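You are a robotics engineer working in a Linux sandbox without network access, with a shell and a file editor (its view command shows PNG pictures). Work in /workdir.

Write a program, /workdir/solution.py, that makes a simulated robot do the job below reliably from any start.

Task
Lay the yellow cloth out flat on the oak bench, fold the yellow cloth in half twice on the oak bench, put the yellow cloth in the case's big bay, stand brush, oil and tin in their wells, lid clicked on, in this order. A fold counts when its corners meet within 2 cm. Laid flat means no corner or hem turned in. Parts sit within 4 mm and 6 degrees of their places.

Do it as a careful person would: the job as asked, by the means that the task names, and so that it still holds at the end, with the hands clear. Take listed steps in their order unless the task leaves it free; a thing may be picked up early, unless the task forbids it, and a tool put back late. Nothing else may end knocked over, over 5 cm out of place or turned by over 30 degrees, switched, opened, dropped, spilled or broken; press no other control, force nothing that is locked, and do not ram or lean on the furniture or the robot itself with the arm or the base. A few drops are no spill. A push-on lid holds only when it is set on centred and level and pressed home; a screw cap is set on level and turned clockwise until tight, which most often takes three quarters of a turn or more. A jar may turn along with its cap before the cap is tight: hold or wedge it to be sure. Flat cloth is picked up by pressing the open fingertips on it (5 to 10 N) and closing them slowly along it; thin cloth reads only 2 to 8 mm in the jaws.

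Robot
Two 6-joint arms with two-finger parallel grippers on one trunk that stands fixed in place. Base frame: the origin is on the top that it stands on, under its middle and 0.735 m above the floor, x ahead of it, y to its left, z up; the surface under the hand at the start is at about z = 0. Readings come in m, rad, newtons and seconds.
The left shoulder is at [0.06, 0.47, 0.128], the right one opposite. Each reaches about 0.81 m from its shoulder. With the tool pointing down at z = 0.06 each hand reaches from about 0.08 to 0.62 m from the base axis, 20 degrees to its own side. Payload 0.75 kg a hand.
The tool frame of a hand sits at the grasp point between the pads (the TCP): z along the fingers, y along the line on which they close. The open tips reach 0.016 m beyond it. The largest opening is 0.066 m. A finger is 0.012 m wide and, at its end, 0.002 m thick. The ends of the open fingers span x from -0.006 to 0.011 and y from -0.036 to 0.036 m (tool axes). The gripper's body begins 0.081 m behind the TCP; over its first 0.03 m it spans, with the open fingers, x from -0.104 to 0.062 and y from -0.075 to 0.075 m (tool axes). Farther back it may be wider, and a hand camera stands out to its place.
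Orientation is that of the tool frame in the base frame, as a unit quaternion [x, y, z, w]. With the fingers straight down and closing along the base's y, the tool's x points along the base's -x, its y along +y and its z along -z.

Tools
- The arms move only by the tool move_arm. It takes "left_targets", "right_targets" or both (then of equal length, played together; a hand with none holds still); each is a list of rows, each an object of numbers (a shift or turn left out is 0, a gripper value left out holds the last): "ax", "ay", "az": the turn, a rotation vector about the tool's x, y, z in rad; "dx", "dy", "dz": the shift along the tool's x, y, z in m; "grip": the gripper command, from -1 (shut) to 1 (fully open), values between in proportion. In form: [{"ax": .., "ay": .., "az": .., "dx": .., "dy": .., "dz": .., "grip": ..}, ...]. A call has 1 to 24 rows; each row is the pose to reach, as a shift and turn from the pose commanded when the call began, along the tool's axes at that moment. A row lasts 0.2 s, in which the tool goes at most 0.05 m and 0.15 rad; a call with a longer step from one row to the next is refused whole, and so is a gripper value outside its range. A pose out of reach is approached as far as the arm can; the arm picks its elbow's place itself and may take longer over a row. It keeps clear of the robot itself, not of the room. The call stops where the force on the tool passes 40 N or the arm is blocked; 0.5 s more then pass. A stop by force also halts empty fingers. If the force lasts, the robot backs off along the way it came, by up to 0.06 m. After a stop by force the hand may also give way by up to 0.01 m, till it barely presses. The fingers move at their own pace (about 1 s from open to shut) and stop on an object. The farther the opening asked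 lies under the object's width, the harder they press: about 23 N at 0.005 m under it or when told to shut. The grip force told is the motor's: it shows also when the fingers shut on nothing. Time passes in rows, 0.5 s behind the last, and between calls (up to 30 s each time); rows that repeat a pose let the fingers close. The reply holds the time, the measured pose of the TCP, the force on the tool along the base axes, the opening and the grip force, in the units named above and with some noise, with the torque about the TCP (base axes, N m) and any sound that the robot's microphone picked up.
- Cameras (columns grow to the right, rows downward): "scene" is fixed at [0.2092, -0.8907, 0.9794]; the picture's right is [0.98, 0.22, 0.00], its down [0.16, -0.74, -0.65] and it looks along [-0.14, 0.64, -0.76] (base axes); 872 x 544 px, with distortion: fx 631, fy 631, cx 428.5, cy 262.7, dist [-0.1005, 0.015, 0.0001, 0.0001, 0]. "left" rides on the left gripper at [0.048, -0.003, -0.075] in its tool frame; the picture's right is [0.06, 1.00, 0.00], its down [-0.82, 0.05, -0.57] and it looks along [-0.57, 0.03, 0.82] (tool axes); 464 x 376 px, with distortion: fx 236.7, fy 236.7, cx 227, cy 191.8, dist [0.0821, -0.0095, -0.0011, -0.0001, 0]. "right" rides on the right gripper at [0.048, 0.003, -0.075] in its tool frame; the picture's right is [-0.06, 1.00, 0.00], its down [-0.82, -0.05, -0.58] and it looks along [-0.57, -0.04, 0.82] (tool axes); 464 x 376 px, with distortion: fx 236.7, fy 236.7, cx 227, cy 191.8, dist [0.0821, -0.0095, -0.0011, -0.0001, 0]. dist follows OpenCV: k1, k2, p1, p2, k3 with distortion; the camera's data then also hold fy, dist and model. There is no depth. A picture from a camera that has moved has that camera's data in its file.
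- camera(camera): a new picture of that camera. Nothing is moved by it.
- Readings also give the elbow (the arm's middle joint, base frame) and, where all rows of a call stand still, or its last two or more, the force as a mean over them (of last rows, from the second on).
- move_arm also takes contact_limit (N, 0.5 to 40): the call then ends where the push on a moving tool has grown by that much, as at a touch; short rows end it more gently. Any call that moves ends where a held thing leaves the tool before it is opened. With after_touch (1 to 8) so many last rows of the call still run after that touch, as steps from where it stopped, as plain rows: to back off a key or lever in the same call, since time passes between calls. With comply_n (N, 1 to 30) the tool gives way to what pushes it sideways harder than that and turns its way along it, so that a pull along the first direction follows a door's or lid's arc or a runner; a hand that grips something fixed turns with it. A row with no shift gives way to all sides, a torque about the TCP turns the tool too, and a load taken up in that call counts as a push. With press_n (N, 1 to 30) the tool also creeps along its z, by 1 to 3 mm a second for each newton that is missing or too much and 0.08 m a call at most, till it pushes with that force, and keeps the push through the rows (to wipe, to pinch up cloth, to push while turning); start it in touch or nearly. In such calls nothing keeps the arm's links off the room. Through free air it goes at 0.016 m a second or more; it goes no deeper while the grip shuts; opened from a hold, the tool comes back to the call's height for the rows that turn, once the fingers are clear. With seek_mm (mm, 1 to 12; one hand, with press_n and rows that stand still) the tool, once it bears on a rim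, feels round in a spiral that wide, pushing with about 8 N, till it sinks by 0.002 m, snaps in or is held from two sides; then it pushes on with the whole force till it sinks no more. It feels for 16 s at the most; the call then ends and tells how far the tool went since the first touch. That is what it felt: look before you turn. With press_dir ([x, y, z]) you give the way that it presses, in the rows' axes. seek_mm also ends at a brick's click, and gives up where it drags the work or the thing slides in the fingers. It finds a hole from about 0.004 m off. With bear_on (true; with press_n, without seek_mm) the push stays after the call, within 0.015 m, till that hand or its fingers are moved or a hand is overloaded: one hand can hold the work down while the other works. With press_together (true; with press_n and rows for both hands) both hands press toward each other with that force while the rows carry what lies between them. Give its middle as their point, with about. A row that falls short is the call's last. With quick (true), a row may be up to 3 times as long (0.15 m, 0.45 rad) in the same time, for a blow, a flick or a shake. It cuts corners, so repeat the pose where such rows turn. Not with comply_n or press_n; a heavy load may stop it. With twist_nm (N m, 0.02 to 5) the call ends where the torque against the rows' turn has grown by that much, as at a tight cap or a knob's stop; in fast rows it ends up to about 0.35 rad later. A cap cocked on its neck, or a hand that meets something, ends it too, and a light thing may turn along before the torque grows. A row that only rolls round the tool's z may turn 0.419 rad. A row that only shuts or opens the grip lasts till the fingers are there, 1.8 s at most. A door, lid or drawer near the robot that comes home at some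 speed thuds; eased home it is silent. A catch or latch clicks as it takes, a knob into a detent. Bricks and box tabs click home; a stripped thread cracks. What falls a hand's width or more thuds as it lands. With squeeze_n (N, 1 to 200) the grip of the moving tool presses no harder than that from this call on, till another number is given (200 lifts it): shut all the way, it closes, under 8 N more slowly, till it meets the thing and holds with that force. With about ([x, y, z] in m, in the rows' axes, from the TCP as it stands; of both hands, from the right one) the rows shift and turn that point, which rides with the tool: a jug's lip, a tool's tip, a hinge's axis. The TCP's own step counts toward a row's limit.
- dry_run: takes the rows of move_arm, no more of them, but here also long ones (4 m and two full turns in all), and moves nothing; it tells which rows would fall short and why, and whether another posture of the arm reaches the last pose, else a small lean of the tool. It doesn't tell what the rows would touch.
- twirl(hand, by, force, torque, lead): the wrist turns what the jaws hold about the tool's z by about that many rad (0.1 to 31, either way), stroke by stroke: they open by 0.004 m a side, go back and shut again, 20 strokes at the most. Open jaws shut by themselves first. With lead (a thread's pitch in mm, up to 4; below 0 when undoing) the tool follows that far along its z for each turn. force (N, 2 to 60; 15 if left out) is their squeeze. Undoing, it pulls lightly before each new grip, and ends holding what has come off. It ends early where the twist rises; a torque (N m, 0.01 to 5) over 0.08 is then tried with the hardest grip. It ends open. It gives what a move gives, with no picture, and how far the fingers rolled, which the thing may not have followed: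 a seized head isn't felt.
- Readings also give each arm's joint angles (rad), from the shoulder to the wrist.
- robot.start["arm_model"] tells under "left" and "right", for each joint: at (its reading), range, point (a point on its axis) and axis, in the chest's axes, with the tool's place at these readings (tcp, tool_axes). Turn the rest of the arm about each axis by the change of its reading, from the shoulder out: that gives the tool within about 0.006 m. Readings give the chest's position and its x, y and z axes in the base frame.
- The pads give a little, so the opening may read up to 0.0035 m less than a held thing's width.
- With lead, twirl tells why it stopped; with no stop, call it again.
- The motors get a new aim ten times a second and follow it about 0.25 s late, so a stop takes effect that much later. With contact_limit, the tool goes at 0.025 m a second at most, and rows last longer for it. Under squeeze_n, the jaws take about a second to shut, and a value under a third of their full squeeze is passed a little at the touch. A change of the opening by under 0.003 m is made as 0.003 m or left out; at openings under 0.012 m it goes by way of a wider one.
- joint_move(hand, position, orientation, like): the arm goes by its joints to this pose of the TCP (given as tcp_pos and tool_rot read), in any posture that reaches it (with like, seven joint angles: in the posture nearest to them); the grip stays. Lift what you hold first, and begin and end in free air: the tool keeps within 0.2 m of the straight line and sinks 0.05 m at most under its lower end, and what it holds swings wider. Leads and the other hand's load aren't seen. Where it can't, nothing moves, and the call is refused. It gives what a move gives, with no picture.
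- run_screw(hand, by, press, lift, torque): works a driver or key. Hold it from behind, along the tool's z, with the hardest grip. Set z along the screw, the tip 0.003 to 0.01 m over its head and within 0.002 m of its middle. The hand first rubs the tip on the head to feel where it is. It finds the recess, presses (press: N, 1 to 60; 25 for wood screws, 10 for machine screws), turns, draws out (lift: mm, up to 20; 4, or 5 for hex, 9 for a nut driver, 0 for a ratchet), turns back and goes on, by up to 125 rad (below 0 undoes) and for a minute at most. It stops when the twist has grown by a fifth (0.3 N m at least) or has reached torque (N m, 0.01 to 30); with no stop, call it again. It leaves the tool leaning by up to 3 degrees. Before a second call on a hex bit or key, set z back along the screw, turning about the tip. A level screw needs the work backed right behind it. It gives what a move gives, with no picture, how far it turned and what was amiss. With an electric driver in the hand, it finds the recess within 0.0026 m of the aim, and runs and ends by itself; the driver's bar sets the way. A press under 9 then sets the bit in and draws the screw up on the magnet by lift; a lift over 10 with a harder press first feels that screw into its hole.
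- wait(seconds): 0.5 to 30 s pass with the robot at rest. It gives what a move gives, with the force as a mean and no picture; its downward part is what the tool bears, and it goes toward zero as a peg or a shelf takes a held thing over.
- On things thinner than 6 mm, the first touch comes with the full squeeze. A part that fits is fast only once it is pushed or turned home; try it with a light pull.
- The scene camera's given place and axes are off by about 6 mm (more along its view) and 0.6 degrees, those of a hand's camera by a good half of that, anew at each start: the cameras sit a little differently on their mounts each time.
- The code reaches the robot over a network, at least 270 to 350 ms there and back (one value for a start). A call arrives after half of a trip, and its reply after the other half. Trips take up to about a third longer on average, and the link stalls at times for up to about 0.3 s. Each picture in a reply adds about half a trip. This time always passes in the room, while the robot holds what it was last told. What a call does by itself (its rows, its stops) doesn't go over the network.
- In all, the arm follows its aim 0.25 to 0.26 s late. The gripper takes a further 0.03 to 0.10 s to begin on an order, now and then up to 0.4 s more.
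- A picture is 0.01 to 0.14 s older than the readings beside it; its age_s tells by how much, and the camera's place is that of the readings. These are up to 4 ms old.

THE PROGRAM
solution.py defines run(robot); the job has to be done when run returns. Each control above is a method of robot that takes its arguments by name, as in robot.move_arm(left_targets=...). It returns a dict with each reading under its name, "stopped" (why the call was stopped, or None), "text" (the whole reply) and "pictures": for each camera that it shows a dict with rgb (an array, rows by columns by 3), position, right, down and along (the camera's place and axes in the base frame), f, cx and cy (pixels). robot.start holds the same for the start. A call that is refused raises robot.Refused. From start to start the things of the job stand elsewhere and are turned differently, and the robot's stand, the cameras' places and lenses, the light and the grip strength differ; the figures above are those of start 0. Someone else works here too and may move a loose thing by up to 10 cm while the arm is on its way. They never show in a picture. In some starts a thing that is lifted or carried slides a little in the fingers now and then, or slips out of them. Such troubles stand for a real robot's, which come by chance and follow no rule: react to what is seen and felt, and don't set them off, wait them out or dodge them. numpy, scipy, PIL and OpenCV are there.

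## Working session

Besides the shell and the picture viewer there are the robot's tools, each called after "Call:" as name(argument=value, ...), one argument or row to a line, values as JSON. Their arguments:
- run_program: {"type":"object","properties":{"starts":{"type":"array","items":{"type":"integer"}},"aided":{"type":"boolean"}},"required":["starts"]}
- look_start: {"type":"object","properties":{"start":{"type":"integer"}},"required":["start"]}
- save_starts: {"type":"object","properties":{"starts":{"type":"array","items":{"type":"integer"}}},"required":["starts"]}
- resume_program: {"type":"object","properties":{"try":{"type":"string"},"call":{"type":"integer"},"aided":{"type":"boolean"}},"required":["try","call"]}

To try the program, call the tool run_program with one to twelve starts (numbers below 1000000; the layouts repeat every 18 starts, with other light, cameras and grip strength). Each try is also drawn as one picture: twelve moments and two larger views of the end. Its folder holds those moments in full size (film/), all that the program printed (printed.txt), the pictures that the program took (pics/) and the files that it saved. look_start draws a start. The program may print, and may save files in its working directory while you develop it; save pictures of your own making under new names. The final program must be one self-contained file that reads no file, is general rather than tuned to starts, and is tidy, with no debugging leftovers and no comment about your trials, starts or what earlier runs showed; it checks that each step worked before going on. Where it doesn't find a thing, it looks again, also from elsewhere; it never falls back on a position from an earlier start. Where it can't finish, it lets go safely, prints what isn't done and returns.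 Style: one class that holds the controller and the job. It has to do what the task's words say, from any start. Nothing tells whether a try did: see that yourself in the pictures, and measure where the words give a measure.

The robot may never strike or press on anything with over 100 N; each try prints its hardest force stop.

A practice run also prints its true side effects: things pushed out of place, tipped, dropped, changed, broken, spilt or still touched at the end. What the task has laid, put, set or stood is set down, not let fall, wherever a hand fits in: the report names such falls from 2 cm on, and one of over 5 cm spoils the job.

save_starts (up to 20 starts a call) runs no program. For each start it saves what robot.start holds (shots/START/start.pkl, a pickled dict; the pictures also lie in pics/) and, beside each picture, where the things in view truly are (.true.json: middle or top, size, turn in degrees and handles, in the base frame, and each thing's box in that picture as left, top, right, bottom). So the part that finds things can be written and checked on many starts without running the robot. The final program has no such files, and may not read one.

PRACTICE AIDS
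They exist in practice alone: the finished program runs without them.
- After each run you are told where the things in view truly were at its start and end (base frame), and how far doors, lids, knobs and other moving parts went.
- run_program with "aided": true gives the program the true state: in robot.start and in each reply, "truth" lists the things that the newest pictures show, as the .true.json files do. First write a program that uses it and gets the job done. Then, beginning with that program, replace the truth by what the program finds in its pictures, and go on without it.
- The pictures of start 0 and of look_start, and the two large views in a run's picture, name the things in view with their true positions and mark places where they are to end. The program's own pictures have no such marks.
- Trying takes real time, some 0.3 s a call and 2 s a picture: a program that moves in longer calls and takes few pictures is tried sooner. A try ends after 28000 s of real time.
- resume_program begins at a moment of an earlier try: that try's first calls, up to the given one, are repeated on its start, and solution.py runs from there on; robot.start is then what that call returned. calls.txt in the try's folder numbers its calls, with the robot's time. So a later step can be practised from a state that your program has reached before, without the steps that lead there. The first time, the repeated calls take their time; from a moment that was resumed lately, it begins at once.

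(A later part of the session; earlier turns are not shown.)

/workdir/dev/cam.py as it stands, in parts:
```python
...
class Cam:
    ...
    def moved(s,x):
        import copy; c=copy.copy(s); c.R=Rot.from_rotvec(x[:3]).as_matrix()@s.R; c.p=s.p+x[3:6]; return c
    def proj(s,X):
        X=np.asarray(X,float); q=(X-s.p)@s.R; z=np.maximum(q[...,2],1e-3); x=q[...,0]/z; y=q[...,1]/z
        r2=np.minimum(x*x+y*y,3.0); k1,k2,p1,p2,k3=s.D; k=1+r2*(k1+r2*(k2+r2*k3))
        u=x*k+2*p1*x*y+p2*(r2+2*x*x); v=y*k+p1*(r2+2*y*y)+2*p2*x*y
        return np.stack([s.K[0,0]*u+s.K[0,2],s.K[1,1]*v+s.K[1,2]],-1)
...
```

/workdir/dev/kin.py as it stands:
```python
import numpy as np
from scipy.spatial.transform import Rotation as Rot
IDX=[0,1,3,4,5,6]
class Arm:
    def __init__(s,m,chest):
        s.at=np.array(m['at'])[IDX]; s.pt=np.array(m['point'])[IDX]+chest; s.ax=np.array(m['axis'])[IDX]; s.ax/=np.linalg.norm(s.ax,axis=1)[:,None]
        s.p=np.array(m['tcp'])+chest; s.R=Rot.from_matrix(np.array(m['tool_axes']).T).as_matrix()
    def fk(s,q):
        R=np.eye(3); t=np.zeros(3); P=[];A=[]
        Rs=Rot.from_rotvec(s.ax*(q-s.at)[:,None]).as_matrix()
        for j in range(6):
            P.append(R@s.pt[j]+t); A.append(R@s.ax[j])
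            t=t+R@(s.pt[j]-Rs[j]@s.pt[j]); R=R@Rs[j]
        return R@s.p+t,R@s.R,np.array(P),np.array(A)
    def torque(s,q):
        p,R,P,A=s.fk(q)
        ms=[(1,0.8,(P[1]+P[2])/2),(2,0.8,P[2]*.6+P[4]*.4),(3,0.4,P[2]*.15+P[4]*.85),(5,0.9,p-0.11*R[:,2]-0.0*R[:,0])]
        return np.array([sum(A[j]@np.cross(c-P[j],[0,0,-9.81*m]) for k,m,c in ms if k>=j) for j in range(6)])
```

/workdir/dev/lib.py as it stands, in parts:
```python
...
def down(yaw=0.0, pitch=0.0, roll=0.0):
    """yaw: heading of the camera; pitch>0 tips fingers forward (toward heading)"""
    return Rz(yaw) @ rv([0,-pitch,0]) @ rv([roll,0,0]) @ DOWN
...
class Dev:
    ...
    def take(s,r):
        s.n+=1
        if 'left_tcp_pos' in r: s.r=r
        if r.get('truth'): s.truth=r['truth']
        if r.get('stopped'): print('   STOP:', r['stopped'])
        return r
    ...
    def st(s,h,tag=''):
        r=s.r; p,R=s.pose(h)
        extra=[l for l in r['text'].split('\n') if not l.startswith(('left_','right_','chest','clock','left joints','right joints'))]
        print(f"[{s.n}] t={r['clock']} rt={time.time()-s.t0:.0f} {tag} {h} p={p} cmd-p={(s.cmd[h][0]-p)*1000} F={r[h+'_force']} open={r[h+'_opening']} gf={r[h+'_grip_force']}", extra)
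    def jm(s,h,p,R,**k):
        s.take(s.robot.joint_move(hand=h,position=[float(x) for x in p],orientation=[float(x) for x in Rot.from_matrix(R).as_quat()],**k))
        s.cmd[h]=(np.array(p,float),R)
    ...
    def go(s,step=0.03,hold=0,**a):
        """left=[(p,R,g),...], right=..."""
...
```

```bash
cd /workdir
cat > dev/t5.py <<'EOF'
import sys,pickle; sys.path.insert(0,'/workdir/dev')
from cam import *; from mont import mont
ims=[]
for i in [0,1,2,5]:
    d=pickle.load(open(f'shots/{i}/start.pkl','rb'))
    for h in['left','right']:
        c=Cam(d['pictures'][h]); p=np.array(d[h+'_tcp_pos']); R=Rot.from_quat(d[h+'_tool_rot']).as_matrix()
        print(i,h,(R.T@(c.p-p)).round(4),(R.T@c.R[:,2]).round(3),(R.T@c.R[:,0]).round(3),c.K[0,0],c.K[:2,2],c.D[:2],c.rgb.shape)
        if i>1: continue
        im=cv2.resize((255*(c.rgb[...,::-1]/255.)**.6).astype(np.uint8),None,fx=4,fy=4,interpolation=cv2.INTER_CUBIC)
        for x in(-.006,0,.011):
            for y in(-.033,.033):
                u,v=c.proj(p+R@[x,y,.016]); cv2.circle(im,(int(u*4+2),int(v*4+2)),3,(0,255,0),-1)
        ims.append(im[440:900,460:1380])
cv2.imwrite('tmp/a.png',np.vstack([np.hstack(ims[:2]),np.hstack(ims[2:])]))
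EOF
python3 dev/t5.py
```

```text
0 left [ 0.0478 -0.0024 -0.0755] [-0.576  0.036  0.817] [ 0.059  0.998 -0.003] 236.7 [227.  191.8] [ 0.0821 -0.0095] (376, 464, 3)
0 right [ 0.0483  0.0029 -0.0748] [-0.575 -0.034  0.818] [-0.061  0.998 -0.002] 236.7 [227.  191.8] [ 0.0821 -0.0095] (376, 464, 3)
1 left [ 0.048  -0.0025 -0.0752] [-0.575  0.034  0.817] [0.061 0.998 0.001] 236.7 [227.  191.8] [ 0.0821 -0.0095] (376, 464, 3)
1 right [ 0.0468  0.0029 -0.0724] [-0.574 -0.034  0.818] [-0.059  0.998 -0.001] 236.7 [227.  191.8] [ 0.0821 -0.0095] (376, 464, 3)
2 left [ 0.0478 -0.0025 -0.0756] [-0.574  0.035  0.818] [ 0.06   0.998 -0.   ] 236.7 [227.  191.8] [ 0.0821 -0.0095] (376, 464, 3)
2 right [ 0.0484  0.0033 -0.0743] [-0.575 -0.034  0.818] [-0.059  0.998 -0.   ] 236.7 [227.  191.8] [ 0.0821 -0.0095] (376, 464, 3)
5 left [ 0.0479 -0.003  -0.075 ] [-0.573  0.036  0.819] [ 0.061  0.998 -0.001] 236.7 [227.  191.8] [ 0.0821 -0.0095] (376, 464, 3)
5 right [ 0.0478  0.0024 -0.0743] [-0.574 -0.033  0.818] [-0.059  0.998 -0.001] 236.7 [227.  191.8] [ 0.0821 -0.0095] (376, 464, 3)
```

View /workdir/tmp/a.png

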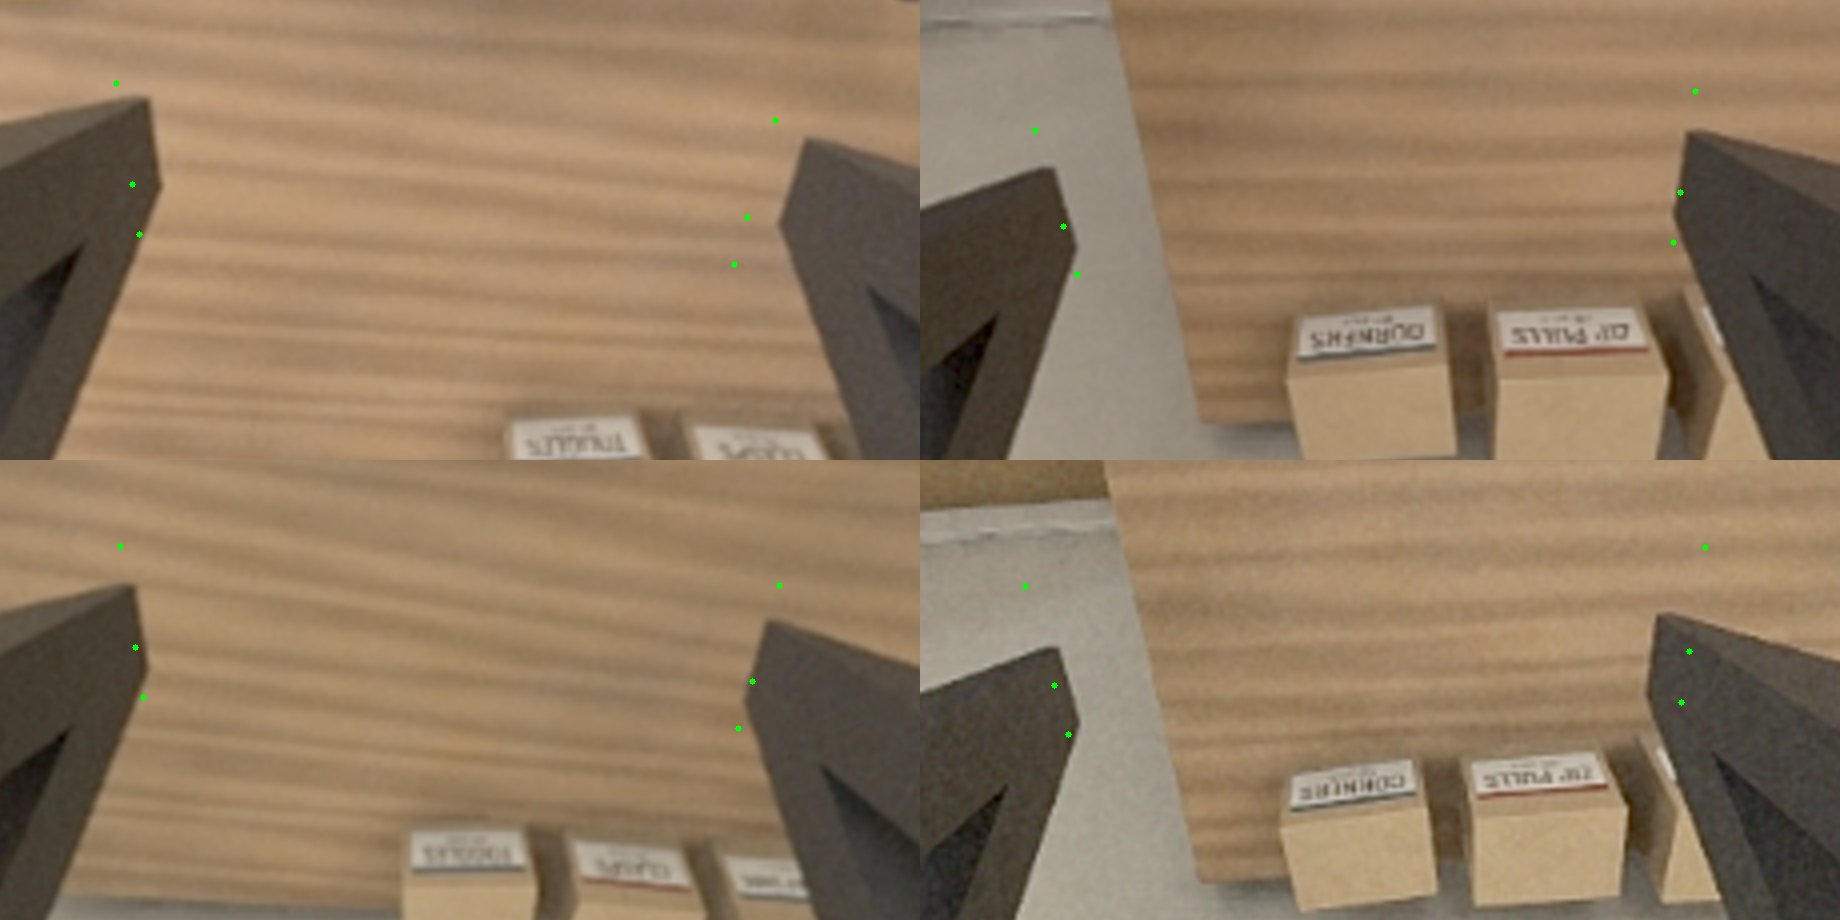

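```bash
cd /workdir; cat > dev/t5.py <<'EOF'
import sys,pickle; sys.path.insert(0,'/workdir/dev')
from cam import *; from mont import mont
from scipy.optimize import least_squares
from scipy.ndimage import map_coordinates
np.set_printoptions(precision=4, suppress=True, linewidth=180)
def edges(g,u,n,rng):
    s=np.arange(-rng,rng+.1,.5); S=u[:,None]+n[:,None]*s[None,:,None]
    smp=lambda im,S: map_coordinates(im,[S[...,1],S[...,0]],order=1,mode='nearest')
    d=smp(g,S+n[:,None])-smp(g,S-n[:,None]); k=np.clip(d.argmax(1),1,len(s)-2); i=np.arange(len(k)); a,b,c=d[i,k-1],d[i,k],d[i,k+1]
    return u+n*(s[k]+.5*np.clip(.5*(a-c)/np.minimum(a-2*b+c,-1e-6),-1,1))[:,None],b
# A(x), B(x), inner far (x,z), outer far (y,z)
V=np.array([.009,-.0025,-.008,-.02,.012,-.005])
def mod(V,w):
    o=[]
    for s in(-1,1):
        A=np.array([V[0],s*w/2,.016]);B=np.array([V[1],s*w/2,.016]);C=np.array([V[2],s*w/2,V[3]]);D=np.array([V[0],s*(w/2+V[4]),V[5]]); A2=A+[0,s*.002,0]
        for p,q,t in[(A,B,np.linspace(.2,.8,6)),(B,C,np.linspace(.1,1,10)),(D,A2,np.linspace(0,.85,8))]:
            o.append((p+(q-p)*t[:,None],np.tile((q-p)*s,(len(t),1))))
    return np.vstack([a for a,b in o]),np.vstack([b for a,b in o])
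D=[]
for i in range(18):
    d=pickle.load(open(f'shots/{i}/start.pkl','rb'))
    for h in['left','right']:
        c=Cam(d['pictures'][h]); p=np.array(d[h+'_tcp_pos']); R=Rot.from_quat(d[h+'_tool_rot']).as_matrix()
        c.p=R.T@(c.p-p); c.R=R.T@c.R; c.g=cv2.GaussianBlur(c.rgb.astype(np.float32).mean(2),(0,0),.7); D.append([c,d[h+'_opening'],np.zeros(3)])
for rng in(14,10,6,4,3,3):
    ms=[]
    for c,w,t in D:
        cc=c.moved(np.r_[0,0,0,t]); P,T=mod(V,w); u=cc.proj(P); tt=cc.proj(P+T*.01)-u; tt/=np.linalg.norm(tt,axis=1)[:,None]; n=np.c_[-tt[:,1],tt[:,0]]
        if n[0,0]<0: n=-n
        uv,b=edges(c.g,u,n,rng); ms.append((uv,n,b>8))
    def f(x):
        v=V.copy(); v[[0,1,2,4]]=x[:4]; T=x[4:].reshape(-1,3)
        return np.concatenate([((c.moved(np.r_[0,0,0,t]).proj(mod(v,w)[0])-uv)*n).sum(1)*ok for (c,w,_),t,(uv,n,ok) in zip(D,T,ms)]+[T.ravel()/.01])
    s=least_squares(f,np.r_[V[[0,1,2,4]],np.concatenate([d[2] for d in D])],loss='soft_l1',f_scale=.5,x_scale=.002,max_nfev=15)
    V[[0,1,2,4]]=s.x[:4]; T=s.x[4:].reshape(-1,3)
    for d,t in zip(D,T): d[2]=t
    print(V,np.median(abs(s.fun[:-108])),T.mean(0),T.std(0))
print((T[:6]*1000).round(1)); print(s.fun[:-108].reshape(36,-1).mean(0).round(1))
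print('given',np.array([d[0].p for d in D[1::2]]).mean(0),np.array([d[0].p for d in D[1::2]]).std(0))
print([ (round(d[0].K[0,0]),d[0].rgb.shape[:2]) for d in D[::4]])
EOF
python3 dev/t5.py
```

```text
[ 0.0079 -0.002  -0.0081 -0.02    0.0197 -0.005 ] 0.32249853444614357 [ 0.      0.0001 -0.0001] [0.0028 0.0018 0.0026]
[ 0.008  -0.0019 -0.0079 -0.02    0.0244 -0.005 ] 0.25849891672792513 [ 0.0001  0.0001 -0.0004] [0.0031 0.0019 0.0027]
[ 0.008  -0.0019 -0.0079 -0.02    0.0254 -0.005 ] 0.28032581081515207 [ 0.0001  0.0001 -0.0004] [0.0031 0.0019 0.0027]
[ 0.008  -0.002  -0.0079 -0.02    0.0255 -0.005 ] 0.27961353417677204 [ 0.0001  0.0001 -0.0004] [0.0031 0.0019 0.0027]
[ 0.008  -0.0019 -0.0079 -0.02    0.0255 -0.005 ] 0.282318569642363 [ 0.0001  0.0001 -0.0004] [0.0031 0.0019 0.0027]
[ 0.008  -0.0019 -0.0079 -0.02    0.0255 -0.005 ] 0.2814278873397995 [ 0.0001  0.0001 -0.0004] [0.0031 0.0019 0.0027]
[[-1.8 -3.   0.1]
 [ 1.9 -0.1 -1.6]
 [ 1.7 -0.4 -1.9]
 [ 7.5  1.5 -7.5]
 [ 4.9 -2.4 -3.7]
 [-0.3  1.1  1.2]]
[ 0.1  0.1  0.1  0.   0.   0.   0.   0.   0.   0.  -0.   0.   0.   0.  -0.   0.   0.1  0.2  0.2  0.1  0.2  0.1  0.1  0.2 -0.  -0.1 -0.  -0.1 -0.1 -0.1  0.  -0.  -0.1 -0.   0.
 -0.1  0.  -0.   0.1  0.2 -0.1 -0.1 -0.1 -0.1 -0.1 -0.  -0.  -0. ]
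given [ 0.048   0.0029 -0.0744] [0.0003 0.0003 0.0005]
[(237, (376, 464)), (237, (376, 464)), (237, (376, 464)), (237, (376, 464)), (237, (376, 464)), (237, (376, 464)), (237, (376, 464)), (237, (376, 464)), (237, (376, 464))]
```

```bash
cd /workdir
cat > dev/t6.py <<'EOF'
import sys,pickle; sys.path.insert(0,'/workdir/dev')
from kin import *
np.set_printoptions(precision=3, suppress=True, linewidth=180)
def J(arm,q):
    p,R,P,A=arm.fk(q); return np.vstack([np.cross(A,p-P).T,A.T]),p,R
D=[]
for run in ['005_start0','005_start1','005_start2']:
    LL=pickle.load(open(f'runs/{run}/log.pkl','rb'))
    for e in LL['log']:
        h=e['cam']; arm=Arm(LL['start']['arm_model'][h],np.array(LL['start']['chest position'])); r=e['r']
        q=np.array(r[h+'_joint angles'])[IDX]; j,p,R=J(arm,q); pc,Rc=e['cmd'][h]
        p=np.array(r[h+'_tcp_pos']); R=Rot.from_quat(r[h+'_tool_rot']).as_matrix()
        dq=np.linalg.solve(j,np.r_[pc-p,Rot.from_matrix(Rc@R.T).as_rotvec()]); tau=j.T@np.r_[r[h+'_force'],r[h+'_wrist_torque']]
        D.append((dq,tau,arm.torque(q)))
        if run[-1]=='0': print(h[0],'dq',dq*1000,'tau',tau,'g',arm.torque(q)[1:5])
dq,tau,g=[np.array(x) for x in zip(*D)]
for j in range(6):
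    A=np.c_[tau[:,j],g[:,j],np.ones(len(g))]; c=np.linalg.lstsq(A,dq[:,j],rcond=None)[0]; print(j,c*1000,'k',-1/c[0],'res',np.std(A@c-dq[:,j])*1000,'std',dq[:,j].std()*1000)
EOF
python3 dev/t6.py
```

```text
r dq [  5.04  -15.564   1.209  -0.521  -2.724   3.221] tau [-0.112 -0.186 -2.301 -0.172 -1.202 -0.03 ] g [ 2.12   4.294  0.    -0.014]
r dq [-3.544  7.139  0.076 -0.318 -0.898 -3.379] tau [ 0.176 -0.517 -0.688  0.145  0.137 -0.   ] g [2.357 3.928 0.    0.005]
r dq [ -0.279 -17.033 -17.27    1.155   9.037  -4.379] tau [ 0.039  0.864  0.822 -0.036 -0.508 -0.008] g [ 2.067  4.555  0.    -0.02 ]
r dq [ -7.545   1.594 -15.287   5.427   7.862  -3.406] tau [ 0.596 -0.046  2.123 -0.134  0.803  0.056] g [ 5.242  4.248 -0.206 -0.328]
r dq [ -1.111 -22.173   1.928  -4.091  -4.49   -6.418] tau [ 0.098  0.032 -2.04   0.19  -1.036  0.019] g [ 2.531  4.554 -0.002 -0.019]
r dq [  2.082 -20.56    3.447  -0.149  -4.414   3.547] tau [-0.164 -0.062 -2.068 -0.157 -1.112 -0.01 ] g [ 1.994  4.297  0.001 -0.017]
r dq [  3.473   2.866 -13.81   -3.453   3.726   0.959] tau [-0.177  0.419  2.334  0.048  0.958 -0.021] g [ 5.149  3.91   0.051 -0.269]
r dq [ -2.93   -3.065 -11.134  -7.464   2.3    -3.54 ] tau [-0.664  0.413  2.399  0.127  1.156  0.016] g [ 6.289  4.368  0.203 -0.182]
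r dq [ -2.912  -1.486 -13.618   1.6    -4.85   -7.702] tau [0.198 0.386 2.583 0.09  1.844 0.019] g [ 7.159  4.566  0.003 -0.015]
r dq [  3.056 -18.382  -2.477  -1.343   0.501   7.602] tau [ 0.102 -0.584 -1.527  0.059 -0.834 -0.041] g [ 7.155  4.562 -0.001 -0.015]
r dq [ 3.477 -6.418  4.907  1.228 -7.355  5.64 ] tau [-0.316 -0.78  -1.065 -0.128 -0.208  0.01 ] g [ 7.031  4.473  0.001 -0.004]
r dq [ -5.356  -5.382 -11.63    7.828   0.243  -4.385] tau [ 0.309  0.628  2.962 -0.057  2.214  0.037] g [ 9.071  4.67  -0.092  0.085]
r dq [  1.291  -4.013 -15.175  -0.484   4.644   2.585] tau [0.455 1.585 3.337 0.222 2.976 0.01 ] g [10.305  4.438  0.001 -0.009]
r dq [ 2.701 -5.28   1.464  2.26  -4.36   4.36 ] tau [ 0.273 -1.606 -1.209  0.071 -0.265 -0.   ] g [10.475  4.562  0.002 -0.004]
r dq [ -2.63  -38.488   7.175   5.113  -8.928  -5.363] tau [-0.049  0.196 -2.53   0.121 -1.608  0.005] g [ 5.848  4.462 -0.124 -0.083]
r dq [  7.591 -18.528   2.54   -4.454  -2.41    5.126] tau [-0.232  0.041 -1.822 -0.196 -1.061 -0.01 ] g [ 2.139  4.291 -0.003 -0.015]
l dq [  1.878  -7.544 -12.348   1.453  -1.592  -4.824] tau [-0.324  2.053  3.47  -0.061  2.909  0.018] g [10.311  4.429  0.002 -0.017]
l dq [ 2.211 -8.312  2.566  2.976 -5.175 -0.294] tau [ 0.139 -1.852 -1.46  -0.014 -0.388 -0.04 ] g [10.494  4.556  0.003 -0.01 ]
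l dq [ -4.48  -43.323   6.564   9.677  -8.466  -9.28 ] tau [ 0.108 -0.101 -2.778  0.299 -1.651  0.   ] g [ 8.103  4.678 -0.168  0.287]
l dq [ -1.815  -6.561 -11.79   -1.091   2.916  -1.914] tau [ 0.545  1.037  3.235 -0.175  2.26   0.01 ] g [ 8.634  4.712 -0.2    0.17 ]
l dq [  6.448 -32.235   6.805  -7.796  -8.7    11.142] tau [-0.039 -0.274 -2.522 -0.067 -1.414  0.001] g [5.387 4.832 0.03  0.241]
0 [-3.694  0.     0.208] k 270.70579997145285 res 3.6161170670979206 std 3.852352958733752
1 [  1.794   0.77  -17.806] k -557.4121220040145 res 13.266515488283083 std 13.619225786786219
2 [-3.716  1.249 -9.839] k 269.090724240523 res 4.068048172269621 std 9.984250878981427
3 [  3.012 -31.467  -0.358] k -332.05734744506844 res 3.01997731198501 std 4.081791497081091
4 [  2.044 -17.701  -1.978] k -489.18220904816616 res 4.672584049446468 std 6.334099209163161
5 [-107.866 2981.869    0.168] k 9.270796690363746 res 4.054187644695293 std 5.016782238496857
```

```bash
cd /workdir; df -h . | tail -1; cat > dev/t7.py <<'EOF'
import sys,pickle; sys.path.insert(0,'/workdir/dev')
from cam import *
np.set_printoptions(precision=4, suppress=True, linewidth=180)
for run in ['005_start0','005_start1','005_start2','004_start7']:
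    LL=pickle.load(open(f'runs/{run}/log.pkl','rb'))
    for h in ['left','right']:
        o=[]
        for e in LL['log']:
            if e['cam']!=h: continue
            c=Cam(e['pic']); r=e['r']; p=np.array(r[h+'_tcp_pos']); R=Rot.from_quat(r[h+'_tool_rot']).as_matrix()
            o.append(np.r_[R.T@(c.p-p),Rot.from_matrix(R.T@c.R).as_rotvec()])
        if o: print(run,h,np.median(o,0),np.std(o,0))
EOF
python3 dev/t7.py; cat runs/004_start7/calls.txt | head -20 | tr '\n' ';'
```

```text
/dev/vda        252G  1.6G   80G   2% /
005_start0 left [ 0.0483 -0.003  -0.0751 -0.4908 -0.4606  1.4612] [0.0005 0.0001 0.0005 0.0017 0.0015 0.0007]
005_start0 right [ 0.0483  0.0027 -0.0746 -0.4694 -0.4973  1.5742] [0.0003 0.0005 0.0004 0.0025 0.0026 0.002 ]
005_start1 left [ 0.0482 -0.003  -0.0752 -0.4905 -0.4613  1.4614] [0.0004 0.0005 0.0004 0.0015 0.001  0.0016]
005_start1 right [ 0.0467  0.0026 -0.0724 -0.4685 -0.4983  1.5739] [0.0002 0.0004 0.0005 0.002  0.0018 0.0014]
005_start2 left [ 0.0481 -0.0024 -0.0754 -0.4911 -0.4631  1.4592] [0.0002 0.0003 0.0005 0.0011 0.0017 0.0011]
005_start2 right [ 0.0482  0.0029 -0.0744 -0.4685 -0.4986  1.5743] [0.0005 0.0004 0.0008 0.0024 0.0027 0.0019]
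004_start7 left [ 0.0483 -0.0032 -0.0758 -0.4906 -0.4601  1.4595] [0.0003 0.0003 0.0004 0.0016 0.0012 0.0009]
1 1.8 s joint_move;2 3.6 s move_arm;3 5.6 s move_arm;4 5.9 s camera;5 16.9 s move_arm;6 17.2 s camera;7 18.7 s move_arm;8 19.1 s camera;9 20.5 s move_arm;10 21.9 s move_arm;11 23.1 s move_arm;12 23.4 s camera;13 25.7 s joint_move;14 27.5 s move_arm;15 29.5 s move_arm;16 29.8 s camera;17 37.6 s move_arm;18 38.0 s camera;19 39.5 s move_arm;20 39.9 s camera;
```

```bash
cd /workdir; cat > solution.py <<'EOF'
import sys; sys.path.insert(0,'/workdir/dev')
from lib import *
def run(robot):
    d=Dev(robot); rng=np.random.default_rng(int(robot.start['left_tcp_pos'][0]*1e4)); out=[]
    d.jm('left',[0.3,0.3,0.25],down(0)); d.jm('right',[0.3,-0.3,0.25],down(0))
    cur={'left':(np.array([0.3,0.3,0.25]),0.,0.),'right':(np.array([0.3,-0.3,0.25]),0.,0.)}
    for i in range(50):
        W={}
        for h,s in(('left',1),('right',-1)):
            if i%5==0:
                while 1:
                    p=np.array([rng.uniform(.15,.45),s*rng.uniform(.12,.4),rng.uniform(.13,.25)])
                    if .2<np.hypot(p[0]-.06,p[1]-s*.47)<.5: break
                cur[h]=(p,-s*rng.uniform(0,1.2),rng.uniform(-.1,.4))
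            else:
                k=[0.02,0.008,0.003,0.003][i%5-1]
                cur[h]=(cur[h][0]+rng.normal(size=3)*k*[1,1,.7],cur[h][1]+rng.normal()*k*3,cur[h][2])
            W[h]=(cur[h][0],down(*cur[h][1:]))
        prev=dict(d.cmd); r0=d.r
        r1=d.go(step=.04,**W); r2=d.take(robot.wait(seconds=.7))
        out.append((prev,dict(d.cmd),r0,r1,r2))
    pickle.dump((robot.start,out),open('id.pkl','wb'))
EOF
cat > dev/t8.py <<'EOF'
import sys,pickle,glob; sys.path.insert(0,'/workdir/dev')
from kin import *
np.set_printoptions(precision=1, suppress=True, linewidth=180)
def ik(h,p,R):
    S=np.array([.06,.47 if h=='left' else -.47,.128]); L1,L2,L3=.3059,.3,.1997
    w=p-L3*R[:,2]-S; a0=np.arctan2(w[1],w[0]); a2=np.arccos((w@w-L1*L1-L2*L2)/(2*L1*L2)); a1=np.arctan2(np.hypot(*w[:2]),w[2])-np.arctan2(L2*np.sin(a2),L1+L2*np.cos(a2))
    M=Rot.from_euler('ZY',[a0,a1+a2]).as_matrix().T@R
    return np.array([a0,a1,a2,np.arctan2(M[1,2],M[0,2]),np.arccos(M[2,2]),np.arctan2(M[2,1],-M[2,0])])
rd=lambda h,r: ik(h,np.array(r[h+'_tcp_pos']),Rot.from_quat(r[h+'_tool_rot']).as_matrix())
for f in sorted(glob.glob('runs/*/id.pkl')):
  st,out=pickle.load(open(f,'rb'))
  for h in['left','right']:
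    c0=np.array([ik(h,*o[0][h]) for o in out]);c1=np.array([ik(h,*o[1][h]) for o in out]);q0,q1,q2=[np.array([rd(h,o[k]) for o in out]) for k in(2,3,4)]
    if h=='left' and f[-8]=='0':
        for i in range(15): print('dc',(c1-c0)[i]*1e3,'e1',(q1-c1)[i]*1e3,'e2',(q2-c1)[i]*1e3)
    e=(q2-c1)*1e3; m=(q2-q0)*1e3; big=abs(m)>6
    print(f,h,'creep',np.std(q2-q1,0)*1e3)
    for j in range(6):
        g=np.sin(c1[:,1]) if j==1 else np.sin(c1[:,1]+c1[:,2]+c1[:,4]) if j==4 else np.sin(c1[:,3]) if j==3 else 0*c1[:,0]
        A=np.c_[np.ones(len(e)),np.sign(m[:,j]),g,g*np.sign(m[:,j])][big[:,j]]; c=np.linalg.lstsq(A,e[big[:,j],j],rcond=None)[0]; print('   ',j,c,'res',round(np.std(A@c-e[big[:,j],j]),1),end=';')
    print()
EOF
```

```text
(no output)
```

Call:
run_program(
  starts=[0,1],
)

```text
start 0: the program ran to its end; ended at 142 s after 102 calls; force stops 0; side effects: none; picture: runs/006_start0/film.png
truly, at the start (base frame, m): yellow cloth middle [0.263, 0.084, 0.017], its own corners [[0.242, 0.12, 0.005], [0.179, 0.042, 0.001], [0.315, 0.001, 0.001], [0.354, 0.211, 0.001]], 30% lying open; oak bench top [0.225, 0.035, 0.0], turned -90.0 degrees; case's big bay top [0.287, -0.29, 0.005], turned -90.0 degrees; small wax tin middle [0.319, 0.235, 0.013], turned 169.0 degrees; small oil bottle middle [0.348, 0.383, 0.04], turned 137.0 degrees; round polish brush middle [0.129, 0.34, 0.032], turned -48.0 degrees; small wax tin lid middle [0.096, 0.184, 0.006], turned 71.0 degrees; small carton of corners middle [0.59, -0.481, 0.025], turned -86.0 degrees; small carton of zip pulls middle [0.59, -0.403, 0.029], turned -90.0 degrees; small carton of sliders middle [0.59, -0.325, 0.033], turned -93.0 degrees; care case middle [0.24, -0.29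, 0.016], turned -90.0 degrees; small carton of toggles middle [0.59, 0.331, 0.025], turned -85.0 degrees; small carton of clasps middle [0.59, 0.409, 0.029], turned -93.0 degrees; small carton of strap ends middle [0.59, 0.487, 0.033], turned -91.0 degrees
truly, at the end (base frame, m): yellow cloth middle [0.263, 0.084, 0.017], its own corners [[0.242, 0.12, 0.005], [0.179, 0.042, 0.001], [0.315, 0.001, 0.001], [0.354, 0.211, 0.001]], 30% lying open; oak bench top [0.225, 0.035, 0.0], turned -90.0 degrees; case's big bay top [0.287, -0.29, 0.005], turned -90.0 degrees; small wax tin middle [0.319, 0.235, 0.013], turned 169.0 degrees; small oil bottle middle [0.348, 0.383, 0.04], turned 137.0 degrees; round polish brush middle [0.129, 0.34, 0.032], turned -48.0 degrees; small wax tin lid middle [0.096, 0.184, 0.006], turned 71.0 degrees; care case middle [0.24, -0.29, 0.016], turned -90.0 degrees

start 1: the program ran to its end; ended at 145 s after 102 calls; force stops 0; side effects: none; picture: runs/006_start1/film.png
truly, at the start (base frame, m): yellow cloth middle [0.249, 0.031, 0.011], its own corners [[0.173, 0.045, 0.001], [0.193, -0.045, 0.001], [0.315, -0.023, 0.004], [0.277, 0.191, 0.001]], 33% lying open; oak bench top [0.225, 0.035, 0.0], turned -90.0 degrees; case's big bay top [0.287, -0.29, 0.005], turned -90.0 degrees; small wax tin middle [0.006, 0.218, 0.013], turned -139.0 degrees; small oil bottle middle [0.153, 0.14, 0.04], turned -56.0 degrees; round polish brush middle [0.242, 0.228, 0.032], turned -42.0 degrees; small wax tin lid middle [0.231, 0.431, 0.006], turned 65.0 degrees; small carton of corners middle [0.59, -0.481, 0.025], turned -86.0 degrees; small carton of zip pulls middle [0.59, -0.403, 0.029], turned -90.0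 degrees; small carton of sliders middle [0.59, -0.325, 0.033], turned -93.0 degrees; care case middle [0.24, -0.29, 0.016], turned -90.0 degrees; small carton of toggles middle [0.59, 0.331, 0.025], turned -85.0 degrees; small carton of clasps middle [0.59, 0.409, 0.029], turned -93.0 degrees; small carton of strap ends middle [0.59, 0.487, 0.033], turned -91.0 degrees
truly, at the end (base frame, m): yellow cloth middle [0.249, 0.031, 0.011], its own corners [[0.173, 0.045, 0.001], [0.193, -0.045, 0.001], [0.315, -0.023, 0.004], [0.277, 0.191, 0.001]], 33% lying open; oak bench top [0.225, 0.035, 0.0], turned -90.0 degrees; case's big bay top [0.287, -0.29, 0.005], turned -90.0 degrees; small wax tin middle [0.006, 0.218, 0.013], turned -139.0 degrees; small oil bottle middle [0.153, 0.14, 0.04], turned -56.0 degrees; round polish brush middle [0.242, 0.228, 0.032], turned -42.0 degrees; small wax tin lid middle [0.231, 0.431, 0.006], turned 65.0 degrees; care case middle [0.24, -0.29, 0.016], turned -90.0 degrees; small carton of sliders middle [0.59, -0.325, 0.033], turned -93.0 degrees; small carton of toggles middle [0.59, 0.331, 0.025], turned -85.0 degrees; small carton of clasps middle [0.59, 0.409, 0.029], turned -93.0 degrees; small carton of strap ends middle [0.59, 0.487, 0.033], turned -91.0 degrees; small carton of zip pulls middle [0.59, -0.403, 0.029], turned -90.0 degrees; small carton of key rings middle [0.59, 0.565, 0.025], turned -86.0 degrees; small carton of corners middle [0.59, -0.481, 0.025], turned -86.0 degrees
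```

```bash
cd /workdir; python3 dev/t8.py
```

```text
dc [-203.   435.6 -508.6   26.5   44.1 -122.2] e1 [ 3.7 -0.7 18.2 -1.  -3.   1.5] e2 [2.6 3.6 9.4 0.4 0.  0.7]
dc [-42.5 -10.9  67.1   0.8 -55.4 -34.1] e1 [ 2.7 12.4  4.4  1.3  0.7 -1.1] e2 [ 3.1 14.4  2.9 -0.1  1.6 -0.7]
dc [ 19.6  27.3 -21.7  -2.1  -7.4  72.4] e1 [-4.5 -0.8 21.2  1.6 -0.7 -5.3] e2 [-4.9 -0.1 19.8  3.  -1.5 -3.6]
dc [ 3.9 -3.6  4.7 -0.4 -1.4 12.7] e1 [-5.7  4.8 13.3  1.8 -1.1 -5.3] e2 [-5.4  5.3 12.6  1.8 -0.9 -4.9]
dc [-11.3  -4.9  13.2   0.1  -8.2  -3. ] e1 [ 0.4  9.3  2.4  1.7 -0.4 -1.7] e2 [-0.1 11.1  1.1  1.7  1.9 -2.2]
dc [  76.3 -537.7  640.1   -2.8 -129.8  323.3] e1 [-13.4  23.3  -3.    2.9   3.5 -21. ] e2 [-13.2  22.6  -1.8   2.9   2.8 -20.7]
dc [ -93.7 -167.6  163.7   10.4    9.1 -188.4] e1 [ -1.8  25.1 -12.7   1.6   0.8  -2.3] e2 [-3.2 21.6 -8.5  1.7  0.  -3.7]
dc [-46.2 -31.4  46.    1.9 -13.5 -36.7] e1 [-10.6  21.4  -8.8   1.8   6.7 -13.3] e2 [-10.   19.6  -6.5   0.3   4.8 -10.6]
dc [-33.3   2.1  -4.5   1.9   3.7 -37.4] e1 [-6.2 17.6 -2.1 -0.6  2.1 -2.7] e2 [-7.3 17.  -1.6 -0.6  2.3 -3.9]
dc [-19.1   9.2  -3.3   0.4  -5.6  -8.6] e1 [-8.5  7.1  1.5 -0.4  6.4 -7.5] e2 [-10.8   6.6   2.3   1.1   4.9  -9.9]
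dc [ 240.7  508.4 -271.2  -63.8 -530.9  714.7] e1 [-6.3 -4.9 25.9  5.7  1.1 -9.1] e2 [-4.5 -0.1 21.6  5.7 -1.2 -7.3]
dc [ -65.6   88.4 -210.9   34.8  121.7  -99.4] e1 [ 4.2 -1.6 24.3 -2.5 -8.7  3.9] e2 [ 2.5  2.4 17.2 -1.8 -5.4  2.1]
dc [  7.4 -10.5  41.1  -9.6 -30.7  28. ] e1 [-4.  12.9 -1.5  6.4  8.2 -5.5] e2 [-4.  12.2  1.7  5.5  7.5 -5.1]
dc [-2.9 -1.7 -3.5  1.1  5.2 -3.3] e1 [-0.9 13.7  5.7  4.3  1.9 -1.6] e2 [-0.9 13.4  6.8  4.3  1.2 -1.6]
dc [-0.3 -6.6  9.7 -2.6 -3.1  7.6] e1 [-1.6 20.9 -2.5  5.7  5.  -5.9] e2 [-0.5 20.3 -0.3  2.2  4.4 -3.4]
runs/006_start0/id.pkl left creep [2.  2.2 3.2 1.6 2.1 2.7]
    0 [-3.3 -2.7  0.   0. ] res 5.8;    1 [ 11.7 -13.1  21.8 -14.2] res 6.2;    2 [ 6.9 -6.6  0.   0. ] res 4.9;    3 [  1.4  -0.8 -13.1  13.9] res 2.2;    4 [-1.4 -4.1  7.5  3.4] res 4.4;    5 [-2.9 -4.2  0.   0. ] res 7.5;
runs/006_start0/id.pkl right creep [1.8 2.2 3.  1.7 2.3 3.2]
    0 [ 0.  -2.8  0.   0. ] res 3.9;    1 [ 13.  -13.1  14.6  -9.3] res 6.9;    2 [ 5.9 -5.   0.   0. ] res 3.4;    3 [  0.3  -2.4 -13.4  -9.4] res 3.2;    4 [ 1.2 -2.4 -1.2  0.8] res 3.1;    5 [ 0.2 -3.9  0.   0. ] res 5.2;
runs/006_start1/id.pkl left creep [1.9 2.2 3.2 1.5 2.6 2.4]
    0 [ 0.4 -2.4  0.   0. ] res 3.2;    1 [ 15.6 -15.1  12.8  -4.7] res 3.5;    2 [ 6.3 -5.   0.   0. ] res 4.8;    3 [ -1.4  -1.  -18.   20.3] res 2.3;    4 [  0.9  -2.  -20.7   2. ] res 3.4;    5 [ 0.5 -3.6  0.   0. ] res 4.3;
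runs/006_start1/id.pkl right creep [2.3 2.  3.  1.9 2.3 3.2]
    0 [ 1.8 -1.   0.   0. ] res 2.7;    1 [ 11.5 -13.8   6.9  -9.3] res 3.4;    2 [ 9.7 -7.3  0.   0. ] res 6.1;    3 [  0.1  -0.  -26.4 -10.5] res 2.4;    4 [ -2.5  -0.3   7.7 -13.6] res 4.5;    5 [ 0.4 -2.1  0.   0. ] res 3.8;
```

```bash
cd /workdir; cat > dev/t9.py <<'EOF'
exec(open('/workdir/dev/t8.py').read().split('for f in sorted')[0])
for f in sorted(glob.glob('runs/*/id.pkl')):
  st,out=pickle.load(open(f,'rb'))
  for h in['left','right']:
   for mode in['cmd','meas','meas+rot']:
    p,R=out[0][0][h]; C=[]
    for prev,new,r0,r1,r2 in out:
        d=prev[h][1].T@(new[h][0]-prev[h][0]); a=prev[h][1].T@new[h][1]; Rm=Rot.from_quat(r0[h+'_tool_rot']).as_matrix()
        p=p+(R if mode=='cmd' else Rm)@d; R=(Rm@a@Rm.T)@R if mode=='meas+rot' else R@a; C.append(ik(h,p,R))
    c1=np.array(C); q0,q2=[np.array([rd(h,o[k]) for o in out]) for k in(2,4)]
    e=(q2-c1)*1e3; m=(q2-q0)*1e3; big=abs(m)>6; print(f[-13:-7],h,mode,end=' ')
    for j in range(6):
        g=np.sin(c1[:,1]) if j==1 else 0*c1[:,0]
        A=np.c_[np.ones(len(e)),np.sign(m[:,j]),g,g*np.sign(m[:,j])][big[:,j]]; c=np.linalg.lstsq(A,e[big[:,j],j],rcond=None)[0]; print(c[:4 if j==1 else 2],round(np.std(A@c-e[big[:,j],j]),1),end=';')
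    print()
EOF
python3 dev/t9.py
```

```text
start0 left cmd [-3.3 -2.7] 5.8;[ 11.7 -13.1  21.8 -14.2] 6.2;[ 6.9 -6.6] 4.9;[ 1.9 -1.3] 3.2;[-0.5 -3.9] 4.5;[-2.9 -4.2] 7.5;
start0 left meas [ 1.4 -2.1] 6.2;[ 13.7 -11.9  12.5 -11.1] 6.5;[ 3.8 -4.3] 8.9;[ 1.  -1.4] 3.1;[ 1.5 -3.8] 7.6;[ 1.9 -3.8] 8.1;
start0 left meas+rot [-1.  -2.3] 8.2;[ 10.5 -11.4  13.4  -9.1] 7.9;[ 7.  -4.1] 10.4;[ 4.7 -0.6] 7.0;[-3.4 -3.5] 9.9;[-2.5 -4.3] 10.0;
start0 right cmd [ 0.  -2.8] 3.9;[ 13.  -13.1  14.6  -9.3] 6.9;[ 5.9 -5. ] 3.4;[ 0.2 -2.7] 4.0;[ 0.9 -2.3] 3.1;[ 0.2 -3.9] 5.2;
start0 right meas [ 2.3 -2.5] 5.4;[ 17.7 -14.6  27.1 -11.9] 7.9;[ 1.8 -5.8] 13.8;[-0.5 -2.7] 4.6;[-1.7 -2.3] 11.2;[ 3.  -3.7] 7.0;
start0 right meas+rot [15.8 -2.7] 8.0;[ 16.7 -14.7  12.9 -14.6] 9.0;[ 6.7 -6.1] 12.5;[-25.7  -3.9] 11.6;[-8.1  2.2] 12.1;[24.9 -2.8] 11.0;
start1 left cmd [ 0.4 -2.4] 3.2;[ 15.6 -15.1  12.8  -4.7] 3.5;[ 6.3 -5. ] 4.8;[-0.6 -1.7] 2.7;[-0.6 -1.9] 3.8;[ 0.5 -3.6] 4.3;
start1 left meas [ 2.1 -2.9] 4.3;[ 26.4 -13.9   3.3  -3.9] 5.8;[-3.6 -0.9] 9.6;[-0.7 -1.8] 2.8;[-2.1 -3.3] 10.9;[ 2.2 -4.3] 4.6;
start1 left meas+rot [-8.  -2.4] 7.6;[ 19.9 -16.8   9.7  -3.2] 8.0;[ 3.3 -2.9] 11.0;[16.1 -1.3] 8.3;[-13.1  -1.9] 13.6;[-11.9  -4.7] 8.8;
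start1 right cmd [ 1.8 -1. ] 2.7;[ 11.5 -13.8   6.9  -9.3] 3.4;[ 9.7 -7.3] 6.1;[-1.3 -1.7] 3.1;[-1.6 -1.9] 4.8;[ 0.4 -2.1] 3.8;
start1 right meas [ 0.2 -2.8] 4.3;[ 18.7 -14.2  13.5  -7.6] 4.6;[ 7.7 -6.6] 9.8;[-1.3 -1.8] 3.5;[-8.7 -1. ] 10.6;[-1.  -2.8] 5.4;
start1 right meas+rot [12.9 -3.3] 6.4;[ 14.6 -16.9  23.4 -16.3] 7.5;[13.8 -8.6] 9.0;[-23.2  -1.6] 6.7;[-16.2  -2.9] 12.5;[14.9 -2.2] 7.6;
```

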